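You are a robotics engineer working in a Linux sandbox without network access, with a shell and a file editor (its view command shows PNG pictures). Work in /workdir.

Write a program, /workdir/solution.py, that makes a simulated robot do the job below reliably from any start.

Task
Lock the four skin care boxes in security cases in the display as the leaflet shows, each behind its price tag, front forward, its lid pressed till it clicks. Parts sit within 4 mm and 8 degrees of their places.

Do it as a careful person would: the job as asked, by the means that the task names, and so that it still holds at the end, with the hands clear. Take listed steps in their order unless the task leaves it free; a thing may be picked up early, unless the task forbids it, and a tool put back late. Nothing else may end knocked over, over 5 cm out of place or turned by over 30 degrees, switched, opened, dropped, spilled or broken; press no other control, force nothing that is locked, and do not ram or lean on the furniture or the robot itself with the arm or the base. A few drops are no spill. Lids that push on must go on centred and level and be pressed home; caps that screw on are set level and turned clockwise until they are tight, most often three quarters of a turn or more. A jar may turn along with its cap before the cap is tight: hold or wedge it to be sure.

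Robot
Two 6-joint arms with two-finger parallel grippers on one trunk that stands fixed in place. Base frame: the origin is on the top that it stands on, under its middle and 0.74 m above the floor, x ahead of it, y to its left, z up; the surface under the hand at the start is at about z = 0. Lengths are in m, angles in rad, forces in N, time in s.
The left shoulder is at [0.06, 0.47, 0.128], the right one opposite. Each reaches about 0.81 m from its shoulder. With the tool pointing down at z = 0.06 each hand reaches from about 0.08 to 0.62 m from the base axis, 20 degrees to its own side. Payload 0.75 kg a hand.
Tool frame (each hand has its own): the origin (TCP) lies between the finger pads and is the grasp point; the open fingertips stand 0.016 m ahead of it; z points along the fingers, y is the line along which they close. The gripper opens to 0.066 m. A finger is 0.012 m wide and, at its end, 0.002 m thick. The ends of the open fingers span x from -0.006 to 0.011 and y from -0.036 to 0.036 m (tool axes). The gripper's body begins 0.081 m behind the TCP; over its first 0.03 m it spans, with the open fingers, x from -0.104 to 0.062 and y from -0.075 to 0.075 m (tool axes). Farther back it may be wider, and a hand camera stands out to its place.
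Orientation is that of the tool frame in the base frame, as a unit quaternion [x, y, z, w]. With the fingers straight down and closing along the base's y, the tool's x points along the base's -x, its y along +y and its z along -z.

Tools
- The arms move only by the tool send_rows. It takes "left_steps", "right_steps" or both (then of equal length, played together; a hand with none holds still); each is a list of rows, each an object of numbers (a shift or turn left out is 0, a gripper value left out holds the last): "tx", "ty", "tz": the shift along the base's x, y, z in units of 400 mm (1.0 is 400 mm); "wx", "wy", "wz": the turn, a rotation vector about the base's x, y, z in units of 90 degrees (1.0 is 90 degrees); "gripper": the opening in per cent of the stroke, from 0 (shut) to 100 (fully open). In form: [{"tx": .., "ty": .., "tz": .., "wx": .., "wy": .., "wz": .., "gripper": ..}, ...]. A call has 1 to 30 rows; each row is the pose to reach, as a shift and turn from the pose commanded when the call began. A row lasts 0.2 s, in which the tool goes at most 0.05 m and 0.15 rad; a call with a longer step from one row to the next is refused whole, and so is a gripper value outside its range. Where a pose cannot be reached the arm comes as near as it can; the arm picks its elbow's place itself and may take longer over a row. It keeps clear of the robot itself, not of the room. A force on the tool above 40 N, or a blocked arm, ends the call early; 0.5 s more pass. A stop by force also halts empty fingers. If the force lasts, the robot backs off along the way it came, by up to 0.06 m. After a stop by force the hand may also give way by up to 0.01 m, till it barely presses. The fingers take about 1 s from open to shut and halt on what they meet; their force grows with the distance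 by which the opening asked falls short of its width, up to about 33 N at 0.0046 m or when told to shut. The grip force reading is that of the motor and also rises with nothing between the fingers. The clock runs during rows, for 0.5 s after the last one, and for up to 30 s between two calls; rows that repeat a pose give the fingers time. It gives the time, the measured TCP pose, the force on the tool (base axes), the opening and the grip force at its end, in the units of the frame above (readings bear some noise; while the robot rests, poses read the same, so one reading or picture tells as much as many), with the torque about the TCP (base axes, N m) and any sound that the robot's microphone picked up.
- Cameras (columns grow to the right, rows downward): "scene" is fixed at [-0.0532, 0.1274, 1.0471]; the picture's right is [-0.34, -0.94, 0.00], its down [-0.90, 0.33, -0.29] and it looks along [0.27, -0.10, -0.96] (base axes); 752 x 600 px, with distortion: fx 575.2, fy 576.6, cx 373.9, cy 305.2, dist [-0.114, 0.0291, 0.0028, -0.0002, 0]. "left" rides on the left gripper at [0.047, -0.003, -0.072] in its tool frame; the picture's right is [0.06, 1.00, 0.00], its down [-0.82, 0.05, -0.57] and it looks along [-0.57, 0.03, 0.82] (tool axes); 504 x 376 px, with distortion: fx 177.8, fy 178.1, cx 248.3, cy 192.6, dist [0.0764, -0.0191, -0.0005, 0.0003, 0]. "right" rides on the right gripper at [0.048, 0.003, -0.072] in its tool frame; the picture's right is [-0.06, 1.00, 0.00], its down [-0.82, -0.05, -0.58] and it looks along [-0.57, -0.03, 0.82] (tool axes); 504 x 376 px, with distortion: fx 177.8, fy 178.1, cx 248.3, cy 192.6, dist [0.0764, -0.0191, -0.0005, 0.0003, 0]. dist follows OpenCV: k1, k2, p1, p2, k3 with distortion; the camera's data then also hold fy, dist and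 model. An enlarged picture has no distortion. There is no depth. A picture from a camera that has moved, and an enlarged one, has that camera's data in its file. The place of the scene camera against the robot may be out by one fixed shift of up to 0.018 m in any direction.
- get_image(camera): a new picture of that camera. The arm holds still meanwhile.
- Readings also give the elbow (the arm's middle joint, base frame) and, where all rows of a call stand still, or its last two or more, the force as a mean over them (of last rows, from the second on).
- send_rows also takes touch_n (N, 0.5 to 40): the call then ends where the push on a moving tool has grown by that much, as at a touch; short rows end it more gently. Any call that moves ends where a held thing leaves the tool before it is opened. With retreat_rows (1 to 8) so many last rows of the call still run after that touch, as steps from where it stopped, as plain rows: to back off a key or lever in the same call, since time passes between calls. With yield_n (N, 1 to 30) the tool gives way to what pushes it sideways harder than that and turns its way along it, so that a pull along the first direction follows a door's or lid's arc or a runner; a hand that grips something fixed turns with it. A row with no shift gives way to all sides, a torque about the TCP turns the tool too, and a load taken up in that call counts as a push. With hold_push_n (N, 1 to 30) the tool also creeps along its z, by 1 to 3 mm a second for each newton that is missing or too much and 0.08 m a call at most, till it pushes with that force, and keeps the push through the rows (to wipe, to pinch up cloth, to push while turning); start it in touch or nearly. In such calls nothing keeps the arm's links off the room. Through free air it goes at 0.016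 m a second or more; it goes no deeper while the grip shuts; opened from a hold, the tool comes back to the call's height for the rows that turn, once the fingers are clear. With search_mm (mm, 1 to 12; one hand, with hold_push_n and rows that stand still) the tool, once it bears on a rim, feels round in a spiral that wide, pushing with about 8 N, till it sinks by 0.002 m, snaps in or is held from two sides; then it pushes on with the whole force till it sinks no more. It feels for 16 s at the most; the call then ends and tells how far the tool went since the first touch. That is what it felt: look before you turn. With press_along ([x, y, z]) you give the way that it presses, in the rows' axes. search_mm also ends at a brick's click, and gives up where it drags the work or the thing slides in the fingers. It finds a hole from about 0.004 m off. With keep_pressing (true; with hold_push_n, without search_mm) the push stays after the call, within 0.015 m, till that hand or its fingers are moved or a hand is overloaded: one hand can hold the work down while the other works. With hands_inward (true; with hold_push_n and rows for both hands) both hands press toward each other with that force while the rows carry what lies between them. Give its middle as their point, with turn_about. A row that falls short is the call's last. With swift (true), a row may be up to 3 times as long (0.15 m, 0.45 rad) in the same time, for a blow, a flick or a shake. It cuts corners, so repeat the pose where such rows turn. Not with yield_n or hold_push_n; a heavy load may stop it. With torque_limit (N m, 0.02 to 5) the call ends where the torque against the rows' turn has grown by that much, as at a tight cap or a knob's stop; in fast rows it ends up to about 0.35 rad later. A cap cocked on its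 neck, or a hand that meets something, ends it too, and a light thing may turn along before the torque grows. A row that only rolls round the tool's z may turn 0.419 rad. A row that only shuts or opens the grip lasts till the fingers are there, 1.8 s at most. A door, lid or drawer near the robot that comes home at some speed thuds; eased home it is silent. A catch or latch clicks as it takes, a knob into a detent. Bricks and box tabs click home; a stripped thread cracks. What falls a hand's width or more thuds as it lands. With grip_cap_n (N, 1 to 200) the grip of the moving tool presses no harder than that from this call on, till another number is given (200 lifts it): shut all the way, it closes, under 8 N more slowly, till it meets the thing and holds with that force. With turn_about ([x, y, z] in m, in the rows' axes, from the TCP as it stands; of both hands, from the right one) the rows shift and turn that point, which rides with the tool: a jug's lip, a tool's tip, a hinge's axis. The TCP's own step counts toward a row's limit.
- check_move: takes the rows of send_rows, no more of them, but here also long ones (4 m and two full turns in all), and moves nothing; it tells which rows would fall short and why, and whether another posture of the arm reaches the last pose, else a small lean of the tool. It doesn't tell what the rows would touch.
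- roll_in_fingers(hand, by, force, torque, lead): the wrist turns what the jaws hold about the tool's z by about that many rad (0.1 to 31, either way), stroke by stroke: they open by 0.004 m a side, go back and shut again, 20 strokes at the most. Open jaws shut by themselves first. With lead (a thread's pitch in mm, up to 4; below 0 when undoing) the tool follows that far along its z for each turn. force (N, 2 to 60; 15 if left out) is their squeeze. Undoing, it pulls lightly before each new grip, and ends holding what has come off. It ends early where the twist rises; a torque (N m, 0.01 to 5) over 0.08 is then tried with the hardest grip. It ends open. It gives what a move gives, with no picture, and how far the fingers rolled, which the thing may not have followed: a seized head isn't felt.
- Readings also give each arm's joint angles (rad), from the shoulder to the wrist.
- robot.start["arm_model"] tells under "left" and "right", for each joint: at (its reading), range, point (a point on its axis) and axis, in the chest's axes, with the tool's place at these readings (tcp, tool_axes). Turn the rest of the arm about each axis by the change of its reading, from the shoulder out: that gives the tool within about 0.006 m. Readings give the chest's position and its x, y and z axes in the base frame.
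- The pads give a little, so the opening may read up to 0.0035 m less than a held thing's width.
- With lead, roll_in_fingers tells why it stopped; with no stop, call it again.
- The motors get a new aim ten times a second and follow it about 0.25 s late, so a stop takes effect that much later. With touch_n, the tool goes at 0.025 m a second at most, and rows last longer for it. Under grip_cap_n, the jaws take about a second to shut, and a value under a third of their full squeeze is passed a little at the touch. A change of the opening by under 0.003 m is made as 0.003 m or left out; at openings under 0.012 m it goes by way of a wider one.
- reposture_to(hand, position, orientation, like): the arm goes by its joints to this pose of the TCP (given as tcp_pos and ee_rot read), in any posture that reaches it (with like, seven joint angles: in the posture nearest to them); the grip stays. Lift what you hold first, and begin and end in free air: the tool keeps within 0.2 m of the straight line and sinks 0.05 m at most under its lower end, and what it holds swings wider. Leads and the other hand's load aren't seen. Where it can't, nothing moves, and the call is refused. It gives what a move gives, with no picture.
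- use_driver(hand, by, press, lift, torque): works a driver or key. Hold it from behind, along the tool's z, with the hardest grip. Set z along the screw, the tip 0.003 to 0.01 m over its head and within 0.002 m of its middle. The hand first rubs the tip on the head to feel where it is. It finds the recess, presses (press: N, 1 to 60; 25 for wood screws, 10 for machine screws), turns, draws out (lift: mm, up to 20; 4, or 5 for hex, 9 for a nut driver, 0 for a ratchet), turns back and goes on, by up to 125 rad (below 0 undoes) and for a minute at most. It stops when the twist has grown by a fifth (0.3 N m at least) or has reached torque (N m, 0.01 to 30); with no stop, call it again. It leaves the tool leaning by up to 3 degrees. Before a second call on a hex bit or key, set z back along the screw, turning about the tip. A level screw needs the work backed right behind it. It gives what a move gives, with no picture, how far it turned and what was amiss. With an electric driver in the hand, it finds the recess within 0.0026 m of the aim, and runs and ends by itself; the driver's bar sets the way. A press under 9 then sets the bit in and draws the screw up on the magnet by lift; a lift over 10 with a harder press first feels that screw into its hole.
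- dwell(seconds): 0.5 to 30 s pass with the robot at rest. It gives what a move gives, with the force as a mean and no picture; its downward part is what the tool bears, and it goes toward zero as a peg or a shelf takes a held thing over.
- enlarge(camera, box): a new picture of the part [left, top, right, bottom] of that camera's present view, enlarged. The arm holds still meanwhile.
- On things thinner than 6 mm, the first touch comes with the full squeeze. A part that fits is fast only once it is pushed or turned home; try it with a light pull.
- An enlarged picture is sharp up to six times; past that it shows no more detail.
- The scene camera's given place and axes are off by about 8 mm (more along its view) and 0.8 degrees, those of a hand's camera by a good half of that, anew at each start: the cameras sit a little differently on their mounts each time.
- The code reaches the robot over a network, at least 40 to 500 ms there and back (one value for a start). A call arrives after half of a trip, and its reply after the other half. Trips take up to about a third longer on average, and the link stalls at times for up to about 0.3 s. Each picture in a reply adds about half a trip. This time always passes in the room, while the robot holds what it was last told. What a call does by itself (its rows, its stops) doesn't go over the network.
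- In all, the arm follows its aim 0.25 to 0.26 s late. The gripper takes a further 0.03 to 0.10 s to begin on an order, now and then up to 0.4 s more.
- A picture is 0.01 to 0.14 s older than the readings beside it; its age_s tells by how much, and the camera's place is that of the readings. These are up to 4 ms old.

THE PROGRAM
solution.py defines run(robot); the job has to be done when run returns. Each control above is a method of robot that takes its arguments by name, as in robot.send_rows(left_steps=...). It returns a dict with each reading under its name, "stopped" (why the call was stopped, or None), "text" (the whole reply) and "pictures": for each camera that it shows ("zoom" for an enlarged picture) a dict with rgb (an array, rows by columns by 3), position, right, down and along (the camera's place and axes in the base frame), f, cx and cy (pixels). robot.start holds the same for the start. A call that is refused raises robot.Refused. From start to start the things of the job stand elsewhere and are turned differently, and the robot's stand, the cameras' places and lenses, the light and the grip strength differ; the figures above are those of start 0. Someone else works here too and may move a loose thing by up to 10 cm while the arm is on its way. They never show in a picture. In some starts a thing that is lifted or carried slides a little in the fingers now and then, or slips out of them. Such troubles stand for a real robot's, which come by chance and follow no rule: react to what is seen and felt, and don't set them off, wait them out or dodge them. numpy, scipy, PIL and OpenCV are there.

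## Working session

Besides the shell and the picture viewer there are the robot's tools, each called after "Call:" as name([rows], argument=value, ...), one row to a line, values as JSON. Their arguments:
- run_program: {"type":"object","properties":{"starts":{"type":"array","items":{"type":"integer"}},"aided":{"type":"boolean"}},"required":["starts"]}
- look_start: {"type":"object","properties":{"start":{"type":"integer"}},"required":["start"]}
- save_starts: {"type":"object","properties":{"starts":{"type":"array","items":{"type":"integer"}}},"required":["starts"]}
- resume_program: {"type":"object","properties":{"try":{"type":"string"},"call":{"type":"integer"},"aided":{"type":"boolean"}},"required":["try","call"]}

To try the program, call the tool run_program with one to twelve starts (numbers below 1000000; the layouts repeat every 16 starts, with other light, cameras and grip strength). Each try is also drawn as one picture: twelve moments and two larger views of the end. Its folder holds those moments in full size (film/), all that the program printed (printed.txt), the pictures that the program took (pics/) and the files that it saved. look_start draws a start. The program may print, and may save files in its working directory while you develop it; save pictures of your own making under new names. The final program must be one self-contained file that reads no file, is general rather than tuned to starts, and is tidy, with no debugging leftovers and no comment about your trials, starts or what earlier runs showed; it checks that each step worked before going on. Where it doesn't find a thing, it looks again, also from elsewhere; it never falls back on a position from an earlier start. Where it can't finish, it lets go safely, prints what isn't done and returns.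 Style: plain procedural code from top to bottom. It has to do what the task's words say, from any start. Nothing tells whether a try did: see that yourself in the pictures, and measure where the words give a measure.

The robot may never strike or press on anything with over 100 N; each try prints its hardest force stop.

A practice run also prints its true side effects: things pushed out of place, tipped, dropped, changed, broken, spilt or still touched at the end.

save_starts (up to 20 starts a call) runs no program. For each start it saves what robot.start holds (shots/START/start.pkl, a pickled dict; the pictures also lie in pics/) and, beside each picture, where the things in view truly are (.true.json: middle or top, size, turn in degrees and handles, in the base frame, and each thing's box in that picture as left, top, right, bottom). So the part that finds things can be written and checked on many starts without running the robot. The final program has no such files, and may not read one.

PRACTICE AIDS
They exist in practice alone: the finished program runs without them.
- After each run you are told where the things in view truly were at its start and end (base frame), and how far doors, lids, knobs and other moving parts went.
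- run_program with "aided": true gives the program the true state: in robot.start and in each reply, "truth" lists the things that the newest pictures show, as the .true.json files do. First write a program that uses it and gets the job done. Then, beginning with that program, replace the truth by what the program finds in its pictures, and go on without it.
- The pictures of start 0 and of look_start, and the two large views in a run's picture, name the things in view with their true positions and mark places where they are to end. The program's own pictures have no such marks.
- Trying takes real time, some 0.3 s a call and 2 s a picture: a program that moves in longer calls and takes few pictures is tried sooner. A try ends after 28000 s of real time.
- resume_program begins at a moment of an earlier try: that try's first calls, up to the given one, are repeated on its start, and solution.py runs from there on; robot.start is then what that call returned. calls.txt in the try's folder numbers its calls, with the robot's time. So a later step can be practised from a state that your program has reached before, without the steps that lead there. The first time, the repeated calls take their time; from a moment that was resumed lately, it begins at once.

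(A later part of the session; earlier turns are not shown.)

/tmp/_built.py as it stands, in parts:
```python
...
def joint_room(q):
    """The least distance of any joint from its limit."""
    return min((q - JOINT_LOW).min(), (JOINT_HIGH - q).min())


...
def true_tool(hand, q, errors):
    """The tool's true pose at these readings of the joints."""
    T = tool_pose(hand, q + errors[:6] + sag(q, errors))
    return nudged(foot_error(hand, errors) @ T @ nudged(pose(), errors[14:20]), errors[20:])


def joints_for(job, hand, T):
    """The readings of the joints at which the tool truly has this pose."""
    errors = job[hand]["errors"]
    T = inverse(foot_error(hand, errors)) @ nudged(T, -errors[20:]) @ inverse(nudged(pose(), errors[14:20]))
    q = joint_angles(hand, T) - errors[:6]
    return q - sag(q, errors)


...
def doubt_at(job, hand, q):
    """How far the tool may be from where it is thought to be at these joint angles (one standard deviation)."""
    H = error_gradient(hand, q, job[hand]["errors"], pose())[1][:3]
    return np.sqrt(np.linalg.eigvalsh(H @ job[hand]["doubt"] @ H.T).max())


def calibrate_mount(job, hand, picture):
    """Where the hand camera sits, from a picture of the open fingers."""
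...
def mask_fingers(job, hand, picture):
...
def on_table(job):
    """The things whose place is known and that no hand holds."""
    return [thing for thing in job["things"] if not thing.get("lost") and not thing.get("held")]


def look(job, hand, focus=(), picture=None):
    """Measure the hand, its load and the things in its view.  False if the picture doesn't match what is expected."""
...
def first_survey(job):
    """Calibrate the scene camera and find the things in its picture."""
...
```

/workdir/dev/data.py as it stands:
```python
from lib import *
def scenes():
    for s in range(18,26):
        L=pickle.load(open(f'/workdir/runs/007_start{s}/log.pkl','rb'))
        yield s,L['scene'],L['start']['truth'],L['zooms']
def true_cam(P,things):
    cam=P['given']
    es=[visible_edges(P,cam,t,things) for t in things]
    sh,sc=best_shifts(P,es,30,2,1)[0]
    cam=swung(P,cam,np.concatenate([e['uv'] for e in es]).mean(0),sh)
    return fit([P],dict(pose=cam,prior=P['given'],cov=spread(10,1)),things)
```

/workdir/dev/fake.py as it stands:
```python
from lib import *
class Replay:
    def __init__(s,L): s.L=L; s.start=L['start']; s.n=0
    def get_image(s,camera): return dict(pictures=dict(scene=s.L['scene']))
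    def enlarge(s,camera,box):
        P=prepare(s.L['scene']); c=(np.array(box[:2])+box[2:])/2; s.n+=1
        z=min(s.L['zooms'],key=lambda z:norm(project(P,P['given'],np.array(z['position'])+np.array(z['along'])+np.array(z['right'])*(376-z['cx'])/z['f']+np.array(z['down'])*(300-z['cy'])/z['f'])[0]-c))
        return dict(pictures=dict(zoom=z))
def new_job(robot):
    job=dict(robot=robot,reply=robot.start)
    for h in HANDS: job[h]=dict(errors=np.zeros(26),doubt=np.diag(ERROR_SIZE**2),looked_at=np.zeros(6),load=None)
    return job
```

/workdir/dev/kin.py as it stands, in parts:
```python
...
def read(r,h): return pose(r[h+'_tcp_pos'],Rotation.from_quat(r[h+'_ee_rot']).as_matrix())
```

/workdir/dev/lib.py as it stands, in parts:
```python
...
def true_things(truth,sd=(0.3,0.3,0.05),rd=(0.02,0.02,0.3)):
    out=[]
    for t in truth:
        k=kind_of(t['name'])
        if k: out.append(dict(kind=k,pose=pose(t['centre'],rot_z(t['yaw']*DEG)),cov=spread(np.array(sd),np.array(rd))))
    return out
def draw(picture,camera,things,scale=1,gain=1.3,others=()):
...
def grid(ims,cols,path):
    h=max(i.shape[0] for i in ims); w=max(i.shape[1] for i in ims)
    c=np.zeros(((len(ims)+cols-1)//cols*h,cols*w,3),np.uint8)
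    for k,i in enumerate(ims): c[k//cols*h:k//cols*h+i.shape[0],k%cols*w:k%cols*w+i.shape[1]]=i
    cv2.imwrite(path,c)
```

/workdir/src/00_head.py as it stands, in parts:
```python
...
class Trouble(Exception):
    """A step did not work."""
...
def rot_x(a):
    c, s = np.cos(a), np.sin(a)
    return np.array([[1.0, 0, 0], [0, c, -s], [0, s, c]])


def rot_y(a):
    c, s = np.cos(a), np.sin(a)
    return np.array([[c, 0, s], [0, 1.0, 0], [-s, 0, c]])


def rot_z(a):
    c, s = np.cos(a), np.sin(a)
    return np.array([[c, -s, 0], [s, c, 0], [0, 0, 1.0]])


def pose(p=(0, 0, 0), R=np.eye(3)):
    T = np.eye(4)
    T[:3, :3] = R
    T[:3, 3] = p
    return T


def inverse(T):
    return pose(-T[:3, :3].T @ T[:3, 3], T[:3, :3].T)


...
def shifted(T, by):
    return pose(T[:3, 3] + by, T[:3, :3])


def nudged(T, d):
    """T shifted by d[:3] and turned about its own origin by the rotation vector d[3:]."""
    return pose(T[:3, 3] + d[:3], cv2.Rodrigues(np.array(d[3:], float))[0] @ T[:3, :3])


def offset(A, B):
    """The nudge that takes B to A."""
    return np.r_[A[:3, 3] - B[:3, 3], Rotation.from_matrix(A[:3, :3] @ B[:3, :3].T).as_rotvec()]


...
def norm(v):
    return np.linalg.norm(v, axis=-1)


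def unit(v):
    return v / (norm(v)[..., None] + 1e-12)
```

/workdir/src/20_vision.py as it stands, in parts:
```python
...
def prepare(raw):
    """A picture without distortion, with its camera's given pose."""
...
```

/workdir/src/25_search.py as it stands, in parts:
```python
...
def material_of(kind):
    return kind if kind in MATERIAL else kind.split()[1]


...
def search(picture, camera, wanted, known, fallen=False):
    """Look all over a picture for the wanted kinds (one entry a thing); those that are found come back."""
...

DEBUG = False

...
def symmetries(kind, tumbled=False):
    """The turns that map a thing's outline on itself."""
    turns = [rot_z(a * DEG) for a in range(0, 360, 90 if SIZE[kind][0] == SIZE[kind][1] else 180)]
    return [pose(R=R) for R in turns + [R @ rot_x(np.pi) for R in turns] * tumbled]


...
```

View /workdir/view/f1.png

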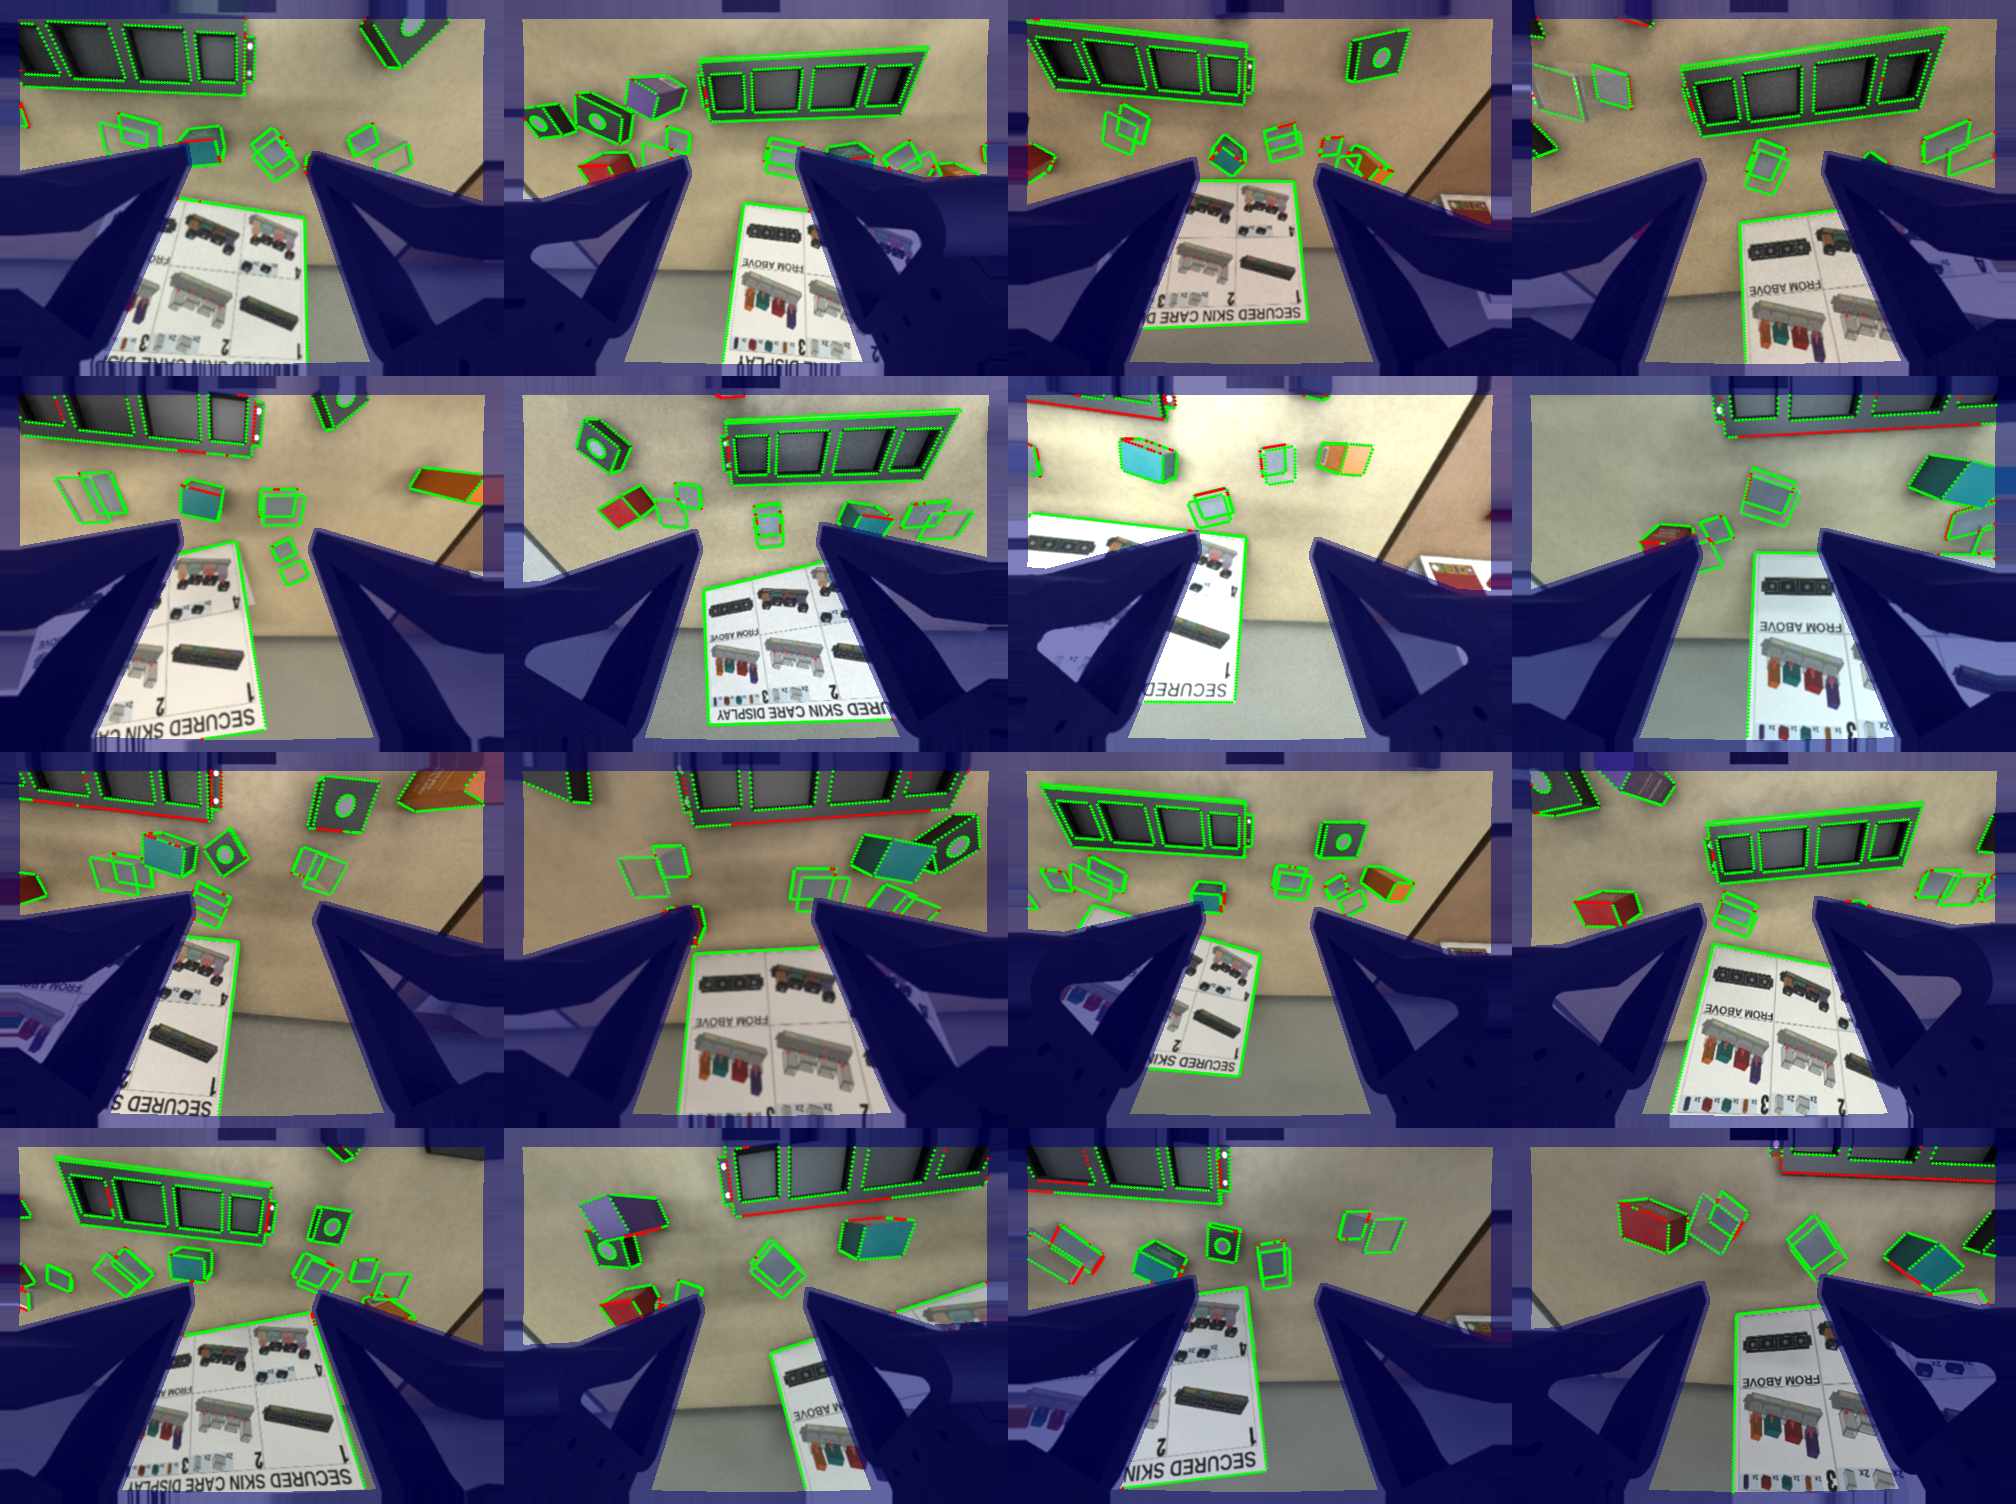

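```bash
cd /workdir; cat > dev/s10.py <<'E'
import sys; sys.path.insert(0,'/workdir/dev')
from fake import *
ims=[]
for s,h,x0 in((21,'left',0),(21,'right',170),(22,'left',0),(25,'right',230)):
    L=pickle.load(open(f'runs/007_start{s}/log.pkl','rb')); R=Replay(L); job=new_job(R); first_survey(job)
    P=prepare(L['start']['pictures'][h]); ok=calibrate_mount(job,h,P); P=mask_fingers(job,h,P); look(job,h,picture=P)
    d=[t for t in job['things'] if t['kind']=='display'][0]
    print(d['pose'],inverse(d['pose'])@job[h]['eye']['pose'][:,3])
    ims.append(draw(P,job[h]['eye']['pose'],job['things'],3.5,1.6)[40:400,int(x0*3.5):int((x0+270)*3.5)])
grid(ims,2,'view/f1.png')
E
python dev/s10.py
```

```text
[[ 0.     1.    -0.     0.264]
 [-1.     0.    -0.     0.06 ]
 [-0.     0.     1.     0.013]
 [ 0.     0.     0.     1.   ]] [-0.279  0.053  0.355  1.   ]
[[ 0.     1.    -0.     0.264]
 [-1.     0.    -0.     0.06 ]
 [-0.     0.     1.     0.013]
 [ 0.     0.     0.     1.   ]] [0.103 0.035 0.269 1.   ]
[[-0.     1.    -0.     0.265]
 [-1.    -0.    -0.     0.009]
 [-0.     0.     1.     0.013]
 [ 0.     0.     0.     1.   ]] [-0.221  0.04   0.321  1.   ]
[[-0.     1.    -0.     0.264]
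 [-1.    -0.     0.    -0.04 ]
 [ 0.     0.     1.     0.013]
 [ 0.     0.     0.     1.   ]] [0.163 0.055 0.281 1.   ]
```

View /workdir/view/f1.png

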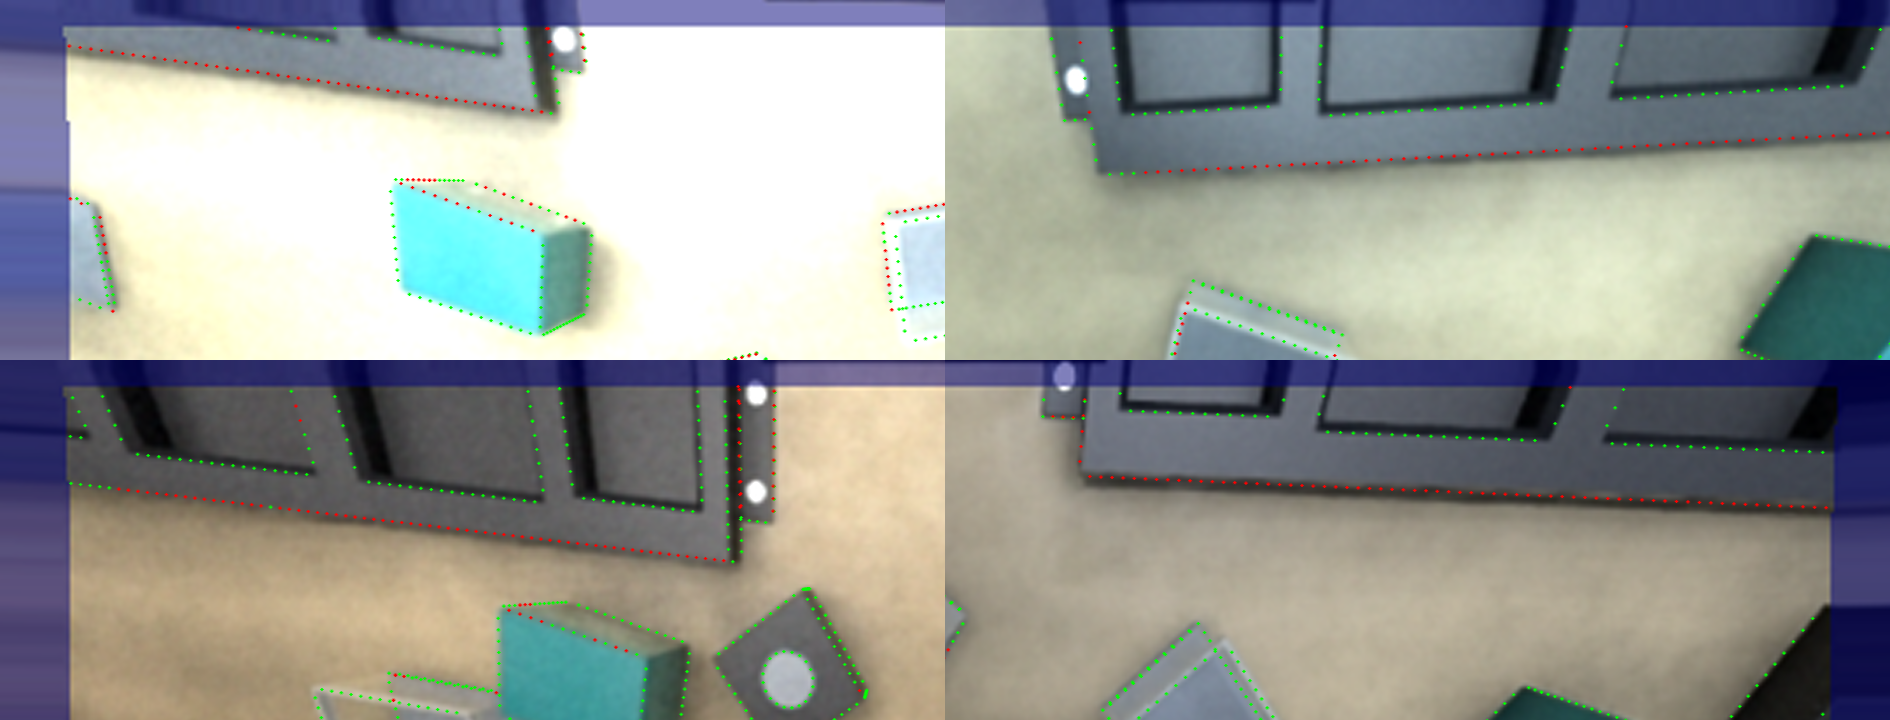

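```bash
cd /workdir; sed -i 's/^DEBUG = False$//' src/25_search.py; sed -i '/if DEBUG:/d' src/25_search.py
cat > src/50_plan.py <<'E'


# ---------------------------------------------------------------- keeping clear

# Blocks round a finger (y counted from its pad) and round the gripper's body: from and to along x, y, z in mm.
FINGER_BLOCKS = (((-8, 13), (0, 8), (0, 17)), ((-15, 16), (0, 15), (-18, 0)),
                 ((-21, 20), (0, 23), (-36, -18)), ((-28, 30), (0, 42), (-81, -36)))
BODY_BLOCKS = (((-104, 62), (-75, 75), (-111, -81)), ((-110, 62), (-75, 75), (-240, -111)))
# The table, the robot's post and the arms' feet.
FIXED = [(pose((0.3, 0, -0.05)), (3, 3, 0.1)), (pose((0, 0, 0.4)), (0.045, 0.045, 0.8)), (pose((0, 0, 0.03)), (0.1, 0.1, 0.06))] + [
    (pose(SHOULDER[hand] * [1, 1, 0]), size) for hand in HANDS for size in ((0.11, 0.11, 0.26), (0.17, 0.17, 0.012))]


def hand_blocks(opening):
    spans = [np.array(block) * MM for block in BODY_BLOCKS]
    spans += [(np.array(block) * MM + [[0], [opening / 2], [0]]) * [[1], [side], [1]] for block in FINGER_BLOCKS for side in (-1, 1)]
    return [(pose(span.mean(axis=1)), np.ptp(span, axis=1)) for span in spans]


def bounds(things):
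    return [(thing["pose"], SIZE[thing["kind"]]) for thing in things]


def obstacles(job, but=()):
    return FIXED + bounds(thing for thing in on_table(job) if not any(thing is other for other in but))


def clearance(poses, moving, fixed, most=0.03):
    """The least gap, up to a limit, between blocks that ride on these poses and fixed blocks."""
    A = (np.asarray(poses)[:, None] @ np.array([T for T, _ in moving])).reshape(-1, 4, 4)
    a = np.tile([size for _, size in moving], (len(poses), 1)) / 2
    B, b = np.array([T for T, _ in fixed]), np.array([size for _, size in fixed]) / 2
    apart = np.einsum("nmi,mij->nmj", A[:, None, :3, 3] - B[:, :3, 3], B[:, :3, :3])
    i, j = np.nonzero(norm(np.maximum(np.abs(apart) - b, 0)) < norm(a)[:, None] + most)
    if not len(i):
        return most
    u, v = A[i, :3, :3].transpose(0, 2, 1), B[j, :3, :3].transpose(0, 2, 1)
    axes = np.concatenate([u, v, np.cross(u[:, :, None], v[:, None]).reshape(-1, 9, 3)], axis=1)
    axes = unit(axes) * (norm(axes) > 1e-3)[..., None]
    gaps = (np.abs(np.einsum("nki,ni->nk", axes, A[i, :3, 3] - B[j, :3, 3]))
            - np.einsum("nkl,nl->nk", np.abs(axes @ u.transpose(0, 2, 1)), a[i])
            - np.einsum("nkl,nl->nk", np.abs(axes @ v.transpose(0, 2, 1)), b[j]))
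    return min(most, np.where(norm(axes) > 0.5, gaps, -1).max(axis=1).min())


def straight(job, hand, start, end):
    """Joint angles along a straight line between true poses of the tool."""
    d = offset(end, start)
    count = int(max(norm(d[:3]) / 0.015, norm(d[3:]) / 0.08)) + 2
    return np.array([joints_for(job, hand, nudged(start, d * share)) for share in np.linspace(0, 1, count)])


def room(q):
    """How far a posture keeps from the joints' limits and from the stretched arm."""
    return min(joint_room(q), q[2] - 0.5)


def route(job, hand, start, end, moving, fixed, lowest=0.0):
    """Legs of joint angles from one true pose to another: up, across and down, as low as is clear.  None if there is no way."""
    errors = job[hand]["errors"]
    ends = clearance([start, end], moving, fixed)
    margin = min(0.016 + 2 * doubt_at(job, hand, joints_for(job, hand, end)), 0.029)
    for height in np.arange(max(lowest, min(start[2, 3], end[2, 3])), 0.42, 0.015):
        above = [shifted(T, UP * max(0, height - T[2, 3])) for T in (start, end)]
        up, down = straight(job, hand, start, above[0]), straight(job, hand, above[1], end)
        across = np.linspace(up[-1], down[0], int(np.abs(up[-1] - down[0]).max() / 0.035) + 2)
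        if all(clearance([true_tool(hand, q, errors) for q in leg], moving, fixed) >= least and min(map(joint_room, leg)) > 0
               for leg, least in ((across, margin), (up, min(ends, 0.005) - MM), (down, min(ends, 0.005) - MM))):
            return [leg for leg in (up, across, down) if np.abs(leg[0] - leg[-1]).max() > 0.002]
    return None


# ---------------------------------------------------------------- choosing a grip

PAD = np.array([3, 0, 8]) * MM
GRIP_DEPTH = {"case": 14 * MM, "lid": 14 * MM}
LID_OVERLAP = 10 * MM


def display_of(job):
    return next(thing for thing in job["things"] if thing["kind"] == "display")


def goal_pose(job, kind, slot):
    """Where a part belongs."""
    x, form, _ = POCKETS[slot]
    foot = POCKET_FLOOR + (CASE_FLOOR if kind in BOXES else SIZE[form + " case"][2] - LID_OVERLAP if "lid" in kind else 0)
    return display_of(job)["pose"] @ pose((x, 0, foot + SIZE[kind][2] / 2 - SIZE["display"][2] / 2))


def entry_depth(kind, slot):
    """How far above its place a part's foot is level with the top of what it goes into or over."""
    case, box = SIZE[POCKETS[slot][1] + " case"][2], SIZE[POCKETS[slot][2]][2]
    if kind in BOXES:
        return case - CASE_FLOOR
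    return SIZE["display"][2] - POCKET_FLOOR if "case" in kind else box + CASE_FLOOR - case + LID_OVERLAP


def upright(T):
    return T[2, 2] > 0.9


def grips(thing):
    """Tool poses in a thing's frame by which it can be taken as it rests, with its width there."""
    size, up = SIZE[thing["kind"]], np.rint(thing["pose"][2, :3])
    anchor = UP * (size[2] / 2 - GRIP_DEPTH.get(material_of(thing["kind"]), 12 * MM)) * upright(thing["pose"])
    for y in np.r_[np.eye(3), -np.eye(3)]:
        if abs(y @ up) < 0.5 and abs(y @ size) < 0.058 and not (y[2] and thing["kind"] not in BOXES):
            for tilt in (0, 9, -9, 18, -18, 27, -27, 36, -36, 45, -45):
                R = np.c_[np.cross(up, y), y, -up] @ rot_y(tilt * DEG)
                yield pose(anchor - R @ PAD, R), abs(y @ size)


def reach_cost(job, hand, T, rise, moving, fixed):
    """What it costs to have the tool at a pose and straight above it; infinite where it can't be."""
    lean = np.arccos(min(1, -T[2, 2]))
    if lean > 48 * DEG or abs(T[2, 1]) > 0.3:
        return np.inf
    least = min(room(joints_for(job, hand, shifted(T, UP * h))) for h in (0, rise))
    if least < 0.06:
        return np.inf
    gap = clearance([shifted(T, UP * h) for h in np.linspace(0, rise, 4)], moving, fixed[1:], 0.015)
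    if min(gap - 2 * MM, clearance([T], moving[:10], fixed[:1]) - 3 * MM) < 0:
        return np.inf
    return (lean / (30 * DEG)) ** 1.5 + 3 * max(0, 0.3 - least) + (0.015 - gap) / 0.006


def hover_rise(thing, T):
    """How far the tool rises from a grip till its fingertips stand well clear of the thing."""
    return thing["pose"][2, 3] + np.abs(thing["pose"][2, :3]) @ SIZE[thing["kind"]] / 2 + 0.04 - T[2, 3]


def pick_options(job, thing):
    fixed = obstacles(job, [thing])
    options = [dict(hand=hand, grip=G, width=width, cost=reach_cost(job, hand, thing["pose"] @ G, hover_rise(thing, thing["pose"] @ G),
                                                                     hand_blocks(min(STROKE, width + 0.02)), fixed))
               for hand in HANDS for G, width in grips(thing)]
    return [option for option in options if option["cost"] < np.inf]


def with_goals(job, thing, options, goals, rise, but):
    """Those ways of taking a thing that can also set it at one of the goals, the cheapest first."""
    fixed, plans = obstacles(job, [thing] + but), []
    for option, goal in itertools.product(options, goals):
        cost = reach_cost(job, option["hand"], goal @ option["grip"], rise, hand_blocks(min(STROKE, option["width"] + 0.012)), fixed)
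        if cost < np.inf:
            plans.append(dict(option, goal=goal, cost=option["cost"] + cost))
    return sorted(plans, key=lambda plan: plan["cost"])


def in_slot(job, slot):
    return [thing for thing in job["things"] if thing.get("slot") == slot]


def direct_plans(job, thing, slot, options=None):
    kind = thing["kind"]
    goals = [goal_pose(job, kind, slot) @ S for S in ([pose()] if kind in BOXES else symmetries(kind))]
    options = pick_options(job, thing) if options is None else options
    return with_goals(job, thing, options, goals, entry_depth(kind, slot) + 0.02, in_slot(job, slot)) if upright(thing["pose"]) else []
E
cat > dev/p1.py <<'E'
import sys; sys.path.insert(0,'/workdir/dev')
from fake import *
class R: start={}
DISP={0:(.215,.01),1:(.215,.01),10:(.215,.01)}
def layout(s):
    d=json.load(open(f'/workdir/shots/{s}/pics/000_scene.true.json'))['things']
    job=new_job(R); job['things']=true_things(d)
    try: f=pickle.load(open(f'/tmp/big{s}.pkl','rb'))
    except Exception:
        P=prepare(pickle.load(open(f'/workdir/shots/{s}/start.pkl','rb'))['pictures']['scene']); c,_=true_cam(P,job['things'])
        f=search(P,c,['leaflet','display'],[]); pickle.dump(f,open(f'/tmp/big{s}.pkl','wb'))
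    job['things']+=f
    for h in HANDS: job[h]['doubt']*=0.01
    return job
from data import true_cam
if __name__=='__main__':
  for s in range(16):
    job=layout(s); t0=time.time(); out=[]
    for stage in('case','box','lid'):
        for slot in ((1,0,2,3) if stage=='case' else (1,2,0,3)):
            kind=POCKETS[slot][2] if stage=='box' else POCKETS[slot][1]+' '+stage
            pl=[dict(p,thing=t) for t in job['things'] if t['kind']==kind and 'slot' not in t for p in direct_plans(job,t,slot)[:1]]
            c=[t for t in job['things'] if t['kind']==kind and 'slot' not in t]
            if not c: out.append('missing'); continue
            if not pl:
                t=c[0]; out.append('NONE(%d)'%len(pick_options(job,t))); t.update(pose=goal_pose(job,kind,slot),slot=slot); continue
            p=min(pl,key=lambda p:p['cost']); t=p['thing']; h=p['hand']
            r=route(job,h,shifted(t['pose']@p['grip'],UP*0.01),shifted(p['goal']@p['grip'],UP*(entry_depth(kind,slot)+0.02)),hand_blocks(p['width'])+[(inverse(p['grip']),SIZE[kind])],obstacles(job,[t]))
            out.append('%s%+03.0f/%.1f%s'%(h[0],np.degrees(np.arcsin(p['grip'][2,0])),p['cost'],'' if r else '!R')); t.update(pose=p['goal'],slot=slot)
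        out.append('|')
    print('%2d'%s,display_of(job)['pose'][:2,3].round(2),' '.join(out),'%.0fs'%(time.time()-t0))
E
python dev/p1.py
```

```text
 0 [0.21 0.01] r+00/1.0 l+00/0.0 l+00/1.7 r+00/0.0 | r+00/0.3 l+00/0.4 r-27/2.1 l+27/2.0 | l+00/0.0 r+00/0.0!R l+00/0.0 r+00/0.0 | 2s
 1 [0.22 0.01] l+00/1.0 l+00/0.0 r+00/1.0 r+00/0.0 | r+00/0.3 l+00/0.0 r-27/2.1 l-27/1.7 | l+00/0.0 r+09/0.3!R l+09/0.3 r+00/0.0 | 2s
 2 [0.26 0.01] l+00/1.0 l+00/0.0 r+00/1.0 r+00/0.0 | r-09/0.3 l+00/0.1 r+36/3.7!R l+27/1.8 | l+00/0.0 r+00/0.0 l+00/0.0 r+00/0.0 | 3s
 3 [0.26 0.06] l+00/1.0 l+00/0.0 r+00/1.0 r+00/0.0 | r+18/1.0 l+00/0.0 l+18/1.1 l-18/0.9 | l+00/0.0 r+00/0.0 l+09/0.3 r+00/0.0 | 2s
 4 [0.26 0.01] r+00/1.1 l+00/0.0 l+00/1.0 r+00/0.0 | r-09/0.5 l+00/0.4 l-18/1.4 l+27/1.8 | r-09/0.3 l+00/0.5 l+00/0.0 r+00/0.0 | 2s
 5 [0.26 0.06] l+00/1.0 l+00/0.0 r+00/1.0 r+00/0.0 | r+18/1.0 l+09/2.3 l-18/0.9 l+18/0.9 | l+00/0.0 r+00/0.0 l+09/0.3 r+00/0.0 | 2s
 6 [0.26 0.01] l+00/1.0 l+00/0.0 l+00/1.7 r+00/0.0 | r-09/0.3 NONE(15) r-36/2.7 l-27/2.1 | l+00/0.0 r+00/0.0 l+00/0.0 missing | 2s
 7 [0.26 0.06] l+00/1.0 l+00/0.0 r+00/1.0 r+00/0.0 | r+18/1.0 l+00/0.0 l-27/2.0!R l-18/0.9 | l+00/0.0 r+00/0.0 l+00/0.0 r+00/0.0 | 3s
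 8 [0.26 0.06] l+00/1.8 l+00/0.0 r+00/1.0 r+00/0.0 | r+18/1.0 l+00/0.8 r-45/3.9 l-18/0.9 | l+00/0.0 r+00/0.0 l+00/0.0 r+00/0.0 | 3s
 9 [ 0.26 -0.04] r+00/1.0 l+00/0.0 l-09/1.8 r+00/0.0 | r+00/0.0 r-09/0.5 r+18/1.2 NONE(29) | l+00/0.0 r+00/0.0 l+00/0.4 r+00/0.0 | 2s
10 [0.21 0.01] r+00/1.0 l+00/0.0 l+00/1.1 r+00/0.0 | r+00/0.3 l+00/0.4 r+27/2.0!R l-27/1.7 | l+00/0.0 r+00/0.0 l+00/0.0 r+00/0.0 | 3s
11 [0.21 0.01] r+00/1.8 l+00/0.0 l+00/1.0 r+00/0.0 | r-09/1.2 l+00/0.0 r-27/2.1 l-27/1.7 | l+00/0.0 r+00/0.0 l+00/0.0 r+00/0.0 | 3s
12 [ 0.21 -0.04] l+00/1.0 l+00/0.0 r+00/1.0 r+00/0.0 | r+00/0.0 l+09/0.7 r-18/0.9 l-36/2.8 | l+00/0.0 r-09/0.4 l+00/0.0 r+00/0.0 | 3s
13 [ 0.26 -0.04] l+00/1.0 l+00/0.0 r+00/1.0 r+00/0.0 | r+00/0.0 r-09/0.8 r-18/1.5 l+36/3.2 | l+00/0.0 r+00/0.0 l+00/0.0 r+00/0.0 | 4s
14 [ 0.16 -0.04] r+00/1.0 l+00/0.0 l+00/1.4 r+00/0.0 | r+00/0.0 r+00/0.0 r-18/0.9!R l-36/2.8 | l+00/0.0 r+00/0.0!R l+00/0.0 r+00/0.0 | 3s
15 [0.26 0.06] l+09/1.8 l+00/0.0 r+00/1.0 r+00/0.0 | r+18/1.0 l+00/0.0 l-36/2.6 l-18/0.9 | l+00/0.0 r+00/0.0 l+00/0.0 missing | 2s
```

```bash
cd /workdir; python - <<'E'
s=open('src/50_plan.py').read()
a=s.index('def route('); b=s.index('# ---------------------------------------------------------------- choosing a grip')
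s=s[:a]+'''def route(job, hand, start, end, moving, fixed, lowest=0.0):
    """Legs of joint angles from one true pose to another: up, across and down, as low as is clear.  None if there is no way."""
    errors = job[hand]["errors"]
    ends = min(clearance([start, end], moving, fixed), 0.005) - MM
    wanted = min(0.014 + 2 * doubt_at(job, hand, joints_for(job, hand, end)), 0.029)
    best, widest = None, 0.005
    for height in np.arange(max(lowest, min(start[2, 3], end[2, 3])), 0.4, 0.012):
        above = [shifted(T, UP * max(0, height - T[2, 3])) for T in (start, end)]
        up, down = straight(job, hand, start, above[0]), straight(job, hand, above[1], end)
        across = np.linspace(up[-1], down[0], int(np.abs(up[-1] - down[0]).max() / 0.035) + 2)
        gap = clearance([true_tool(hand, q, errors) for q in across], moving, fixed)
        if gap > widest and all(clearance([true_tool(hand, q, errors) for q in leg], moving, fixed) >= ends
                                and min(map(joint_room, leg)) > -0.02 for leg in (up, down)):
            best, widest = [leg for leg in (up, across, down) if np.abs(leg[0] - leg[-1]).max() > 0.002], gap + MM
            if gap >= wanted:
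                break
    return best


'''+s[b:]
s=s.replace('''            plans.append(dict(option, goal=goal, cost=option["cost"] + cost))''','''            blind = 7 * max(0, (goal @ option["grip"])[2, 0]) * (rise > 0.03)
            plans.append(dict(option, goal=goal, cost=option["cost"] + cost + blind))''')
s+='''

def free_spots(job, thing):
    """Places on the table with room for a thing and for the fingers round it."""
    spots = TABLE[30:140:5, 30:-30:5].reshape(-1, 3)
    free = np.full(len(spots), 0.05)
    for T, size in obstacles(job, [thing])[1:]:
        local = (spots + UP * 0.005 - T[:3, 3]) @ T[:3, :3]
        free = np.minimum(free, norm(np.maximum(np.abs(local) - np.array(size) / 2, 0)) - norm(SIZE[thing["kind"]][:2]) / 2)
    return spots[free > 0.015], free[free > 0.015]


def detour_plans(job, thing, slot, options):
    """Ways to set a thing down, upright or at least on its side, where it is better to take."""
    kind, (spots, free) = thing["kind"], free_spots(job, thing)
    near = SHOULDER[min(HANDS, key=lambda hand: norm(SHOULDER[hand] - goal_pose(job, kind, slot)[:3, 3]))]
    able = SHOULDER[min(options, key=lambda option: option["cost"])["hand"]]
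    stretch = sum(np.maximum(0, norm(spots - shoulder) - 0.48) for shoulder in (near, able))
    order = np.argsort(stretch - 0.7 * free + 0.1 * norm(spots - thing["pose"][:3, 3]))
    chosen, plans = [], []
    for spot in spots[order]:
        if len(chosen) < 5 and all(norm(spot - other) > 0.045 for other in chosen):
            chosen.append(spot)
    for spot, turn in itertools.product(chosen, np.arange(0, 360, 45) * DEG):
        sides = [np.eye(3)] if thing["pose"][2, 2] > -0.5 else [rot_x(np.pi / 2), rot_y(np.pi / 2)]
        goals = [pose(spot + UP * (np.abs(R[2]) @ SIZE[kind] / 2), rot_z(turn) @ R) for R in sides]
        plans += with_goals(job, thing, options, goals, 0.02, [])[:1]
    plans = sorted(plans, key=lambda plan: plan["cost"])[:14]
    for plan in plans:
        before, thing["pose"] = thing["pose"], plan["goal"]
        plan["cost"] += 2 + min([onward["cost"] for onward in direct_plans(job, thing, slot)] + [9])
        thing["pose"] = before
    return [dict(plan, detour=True) for plan in plans]


def carrying(thing, grip, width):
    return hand_blocks(width) + [(inverse(grip), SIZE[thing["kind"]])]


def plan_move(job, things, slot, busy):
    """The best way to bring one of these things to a slot or, failing that, nearer to it.  The busy hand is preferred."""
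    options = [(thing, pick_options(job, thing)) for thing in things]
    plans = [dict(plan, thing=thing) for thing, ways in options for plan in direct_plans(job, thing, slot, ways)]
    for more in range(2):
        for plan in sorted(plans, key=lambda plan: plan["cost"] + 0.3 * (plan["hand"] != busy))[:8]:
            thing, grip = plan["thing"], plan["grip"]
            rise = 0.015 + (0 if plan.get("detour") else entry_depth(thing["kind"], slot))
            if (more or plan["cost"] < 3.3) and route(job, plan["hand"], shifted(thing["pose"] @ grip, UP * 0.01), shifted(plan["goal"] @ grip, UP * rise),
                                                      carrying(thing, grip, plan["width"]), obstacles(job, [thing])) is not None:
                return plan
        if not more:
            plans += [dict(plan, thing=thing) for thing, ways in options if ways for plan in detour_plans(job, thing, slot, ways)]
    raise Trouble("no way to take the " + things[0]["kind"])
'''
open('src/50_plan.py','w').write(s)
E
cat > dev/p2.py <<'E'
import sys; sys.path.insert(0,'/workdir/dev')
from p1 import *
for s in range(16):
    job=layout(s); t0=time.time(); out=[]; busy='left'
    for stage in('case','box','lid'):
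        for slot in ((1,0,2,3) if stage=='case' else (1,2,0,3)):
            kind=POCKETS[slot][2] if stage=='box' else POCKETS[slot][1]+' '+stage
            for k in range(3):
                c=[t for t in job['things'] if t['kind']==kind and 'slot' not in t]
                if not c: out.append('missing'); break
                try: p=plan_move(job,c,slot,busy)
                except Trouble: out.append('NONE'); c[0].update(pose=goal_pose(job,kind,slot),slot=slot); break
                t=p['thing']; busy=h=p['hand']; t['pose']=p['goal']
                out.append('%s%+03.0f/%.1f'%(h[0],np.degrees(np.arcsin(p['grip'][2,0])),p['cost'])+('>(%.2f,%.2f)'%tuple(p['goal'][:2,3]) if p.get('detour') else ''))
                if not p.get('detour'): t['slot']=slot; break
        out.append('|')
    print('%2d'%s,' '.join(out),'%.0fs'%(time.time()-t0))
E
python dev/p2.py
```

```text
 0 r+00/1.0 l+00/0.0 l+00/1.7 r+00/0.0 | r+00/0.3 l+00/0.4 r-27/2.1 l+00/2.0>(0.10,0.00) r+00/0.0 | r+00/0.1 l+00/0.0 l+00/0.0 r+00/0.0 | 5s
 1 l+00/1.0 l+00/0.0 r+00/1.0 r+00/0.0 | r+00/0.3 l+00/0.0 r-27/2.1 l-27/1.7 | l+00/0.0 r+00/1.0 l-09/0.9 r+00/0.0 | 2s
 2 l+00/1.0 l+00/0.0 r+00/1.0 r+00/0.0 | r-09/0.3 l+00/0.1 r+00/2.0>(0.12,0.00) l+00/0.0 l-27/2.0 | l+00/0.0 r+00/0.0 l+00/0.0 r+00/0.0 | 5s
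 3 l+00/1.0 l+00/0.0 l+00/1.2 r+00/0.0 | r-18/1.2 l+00/0.0 l-18/1.3 l-18/0.9 | l+00/0.0 r+00/0.0 l+00/0.4 r+00/0.0 | 2s
 4 r+00/1.1 l+00/0.0 l+00/1.0 r+00/0.0 | r-09/0.5 l+00/0.4 l-18/1.4 l-27/2.0 | l+00/0.5 r+00/0.0 l+00/0.0 r+00/0.0 | 2s
 5 l+00/1.0 l+00/0.0 r+00/1.0 r+00/0.0 | r-18/1.2 l-09/2.4 l-18/0.9 l-36/2.9 | l+00/0.0 r+00/0.0 l+00/0.3 r+00/0.0 | 3s
 6 l+00/1.0 l+00/0.0 l+00/1.7 r+00/0.0 | r-09/0.3 l+00/2.5>(0.14,0.00) l+00/0.2 l-36/2.8 l-27/2.1 | l+00/0.0 r+00/0.0 l+00/0.0 missing | 4s
 7 l+00/1.0 l+00/0.0 r+00/1.0 r+00/0.0 | r-18/1.2 l+00/0.0 l-27/2.0 l-18/0.9 | l+00/0.0 r+00/0.0 l+00/0.0 r+00/0.0 | 2s
 8 l+00/1.8 l+00/0.0 r+00/1.0 r+00/0.0 | r-18/1.2 l+00/0.8 r+00/2.0>(0.12,0.00) l+00/0.0 l-18/0.9 | l+00/0.0 r+00/0.0 l+00/0.0 r+00/0.0 | 5s
 9 l+00/1.0 l+00/0.0 r+00/1.0 r+00/0.0 | r+00/0.0 r-09/0.5 r-18/1.5 l+00/2.0>(0.12,0.00) r+00/0.0 | r+00/0.0 l-09/1.0 l+00/0.4 r+00/0.0 | 5s
10 l+00/1.1 l+00/0.0 r+00/1.0 r+00/0.0 | r+00/0.3 l+00/0.4 r-27/2.1 l-27/1.7 | l+00/0.0 r+00/0.0 l+00/0.0 r+00/0.0 | 3s
11 r+00/1.8 l+00/0.0 l+00/1.0 r+00/0.0 | r-09/1.2 l+00/0.0 r-27/2.1 l-27/1.7 | l+00/0.0 r+00/0.0 l+00/0.0 r+00/0.0 | 2s
12 l+00/1.0 l+00/0.0 r+00/1.0 r+00/0.0 | r+00/0.0 l-09/0.8 r-18/0.9 l-36/2.8 | l+00/0.0 r-09/0.4 l+00/0.0 r+00/0.0 | 2s
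13 l+00/1.0 l+00/0.0 r+00/1.0 r+00/0.0 | r+00/0.0 r-09/0.8 r-18/1.5 l+00/2.0>(0.12,0.00) r+00/0.0 | r+00/0.0 l-09/1.0 l+00/0.0 r+00/0.0 | 5s
14 l+00/1.0 l+00/0.0 r+00/1.0 r+00/0.0 | r+00/0.0 r+00/0.0 NONE l-36/2.8 | l+00/0.0 r+00/0.0 l+00/0.0 r+00/0.0 | 9s
15 r-18/2.4 l+00/0.0 l+09/2.9 r+00/0.0 | r-18/1.2 l+00/0.0 l-36/2.6 l-18/0.9 | l+00/0.0 r+00/0.0 l+00/0.0 missing | 2s
```

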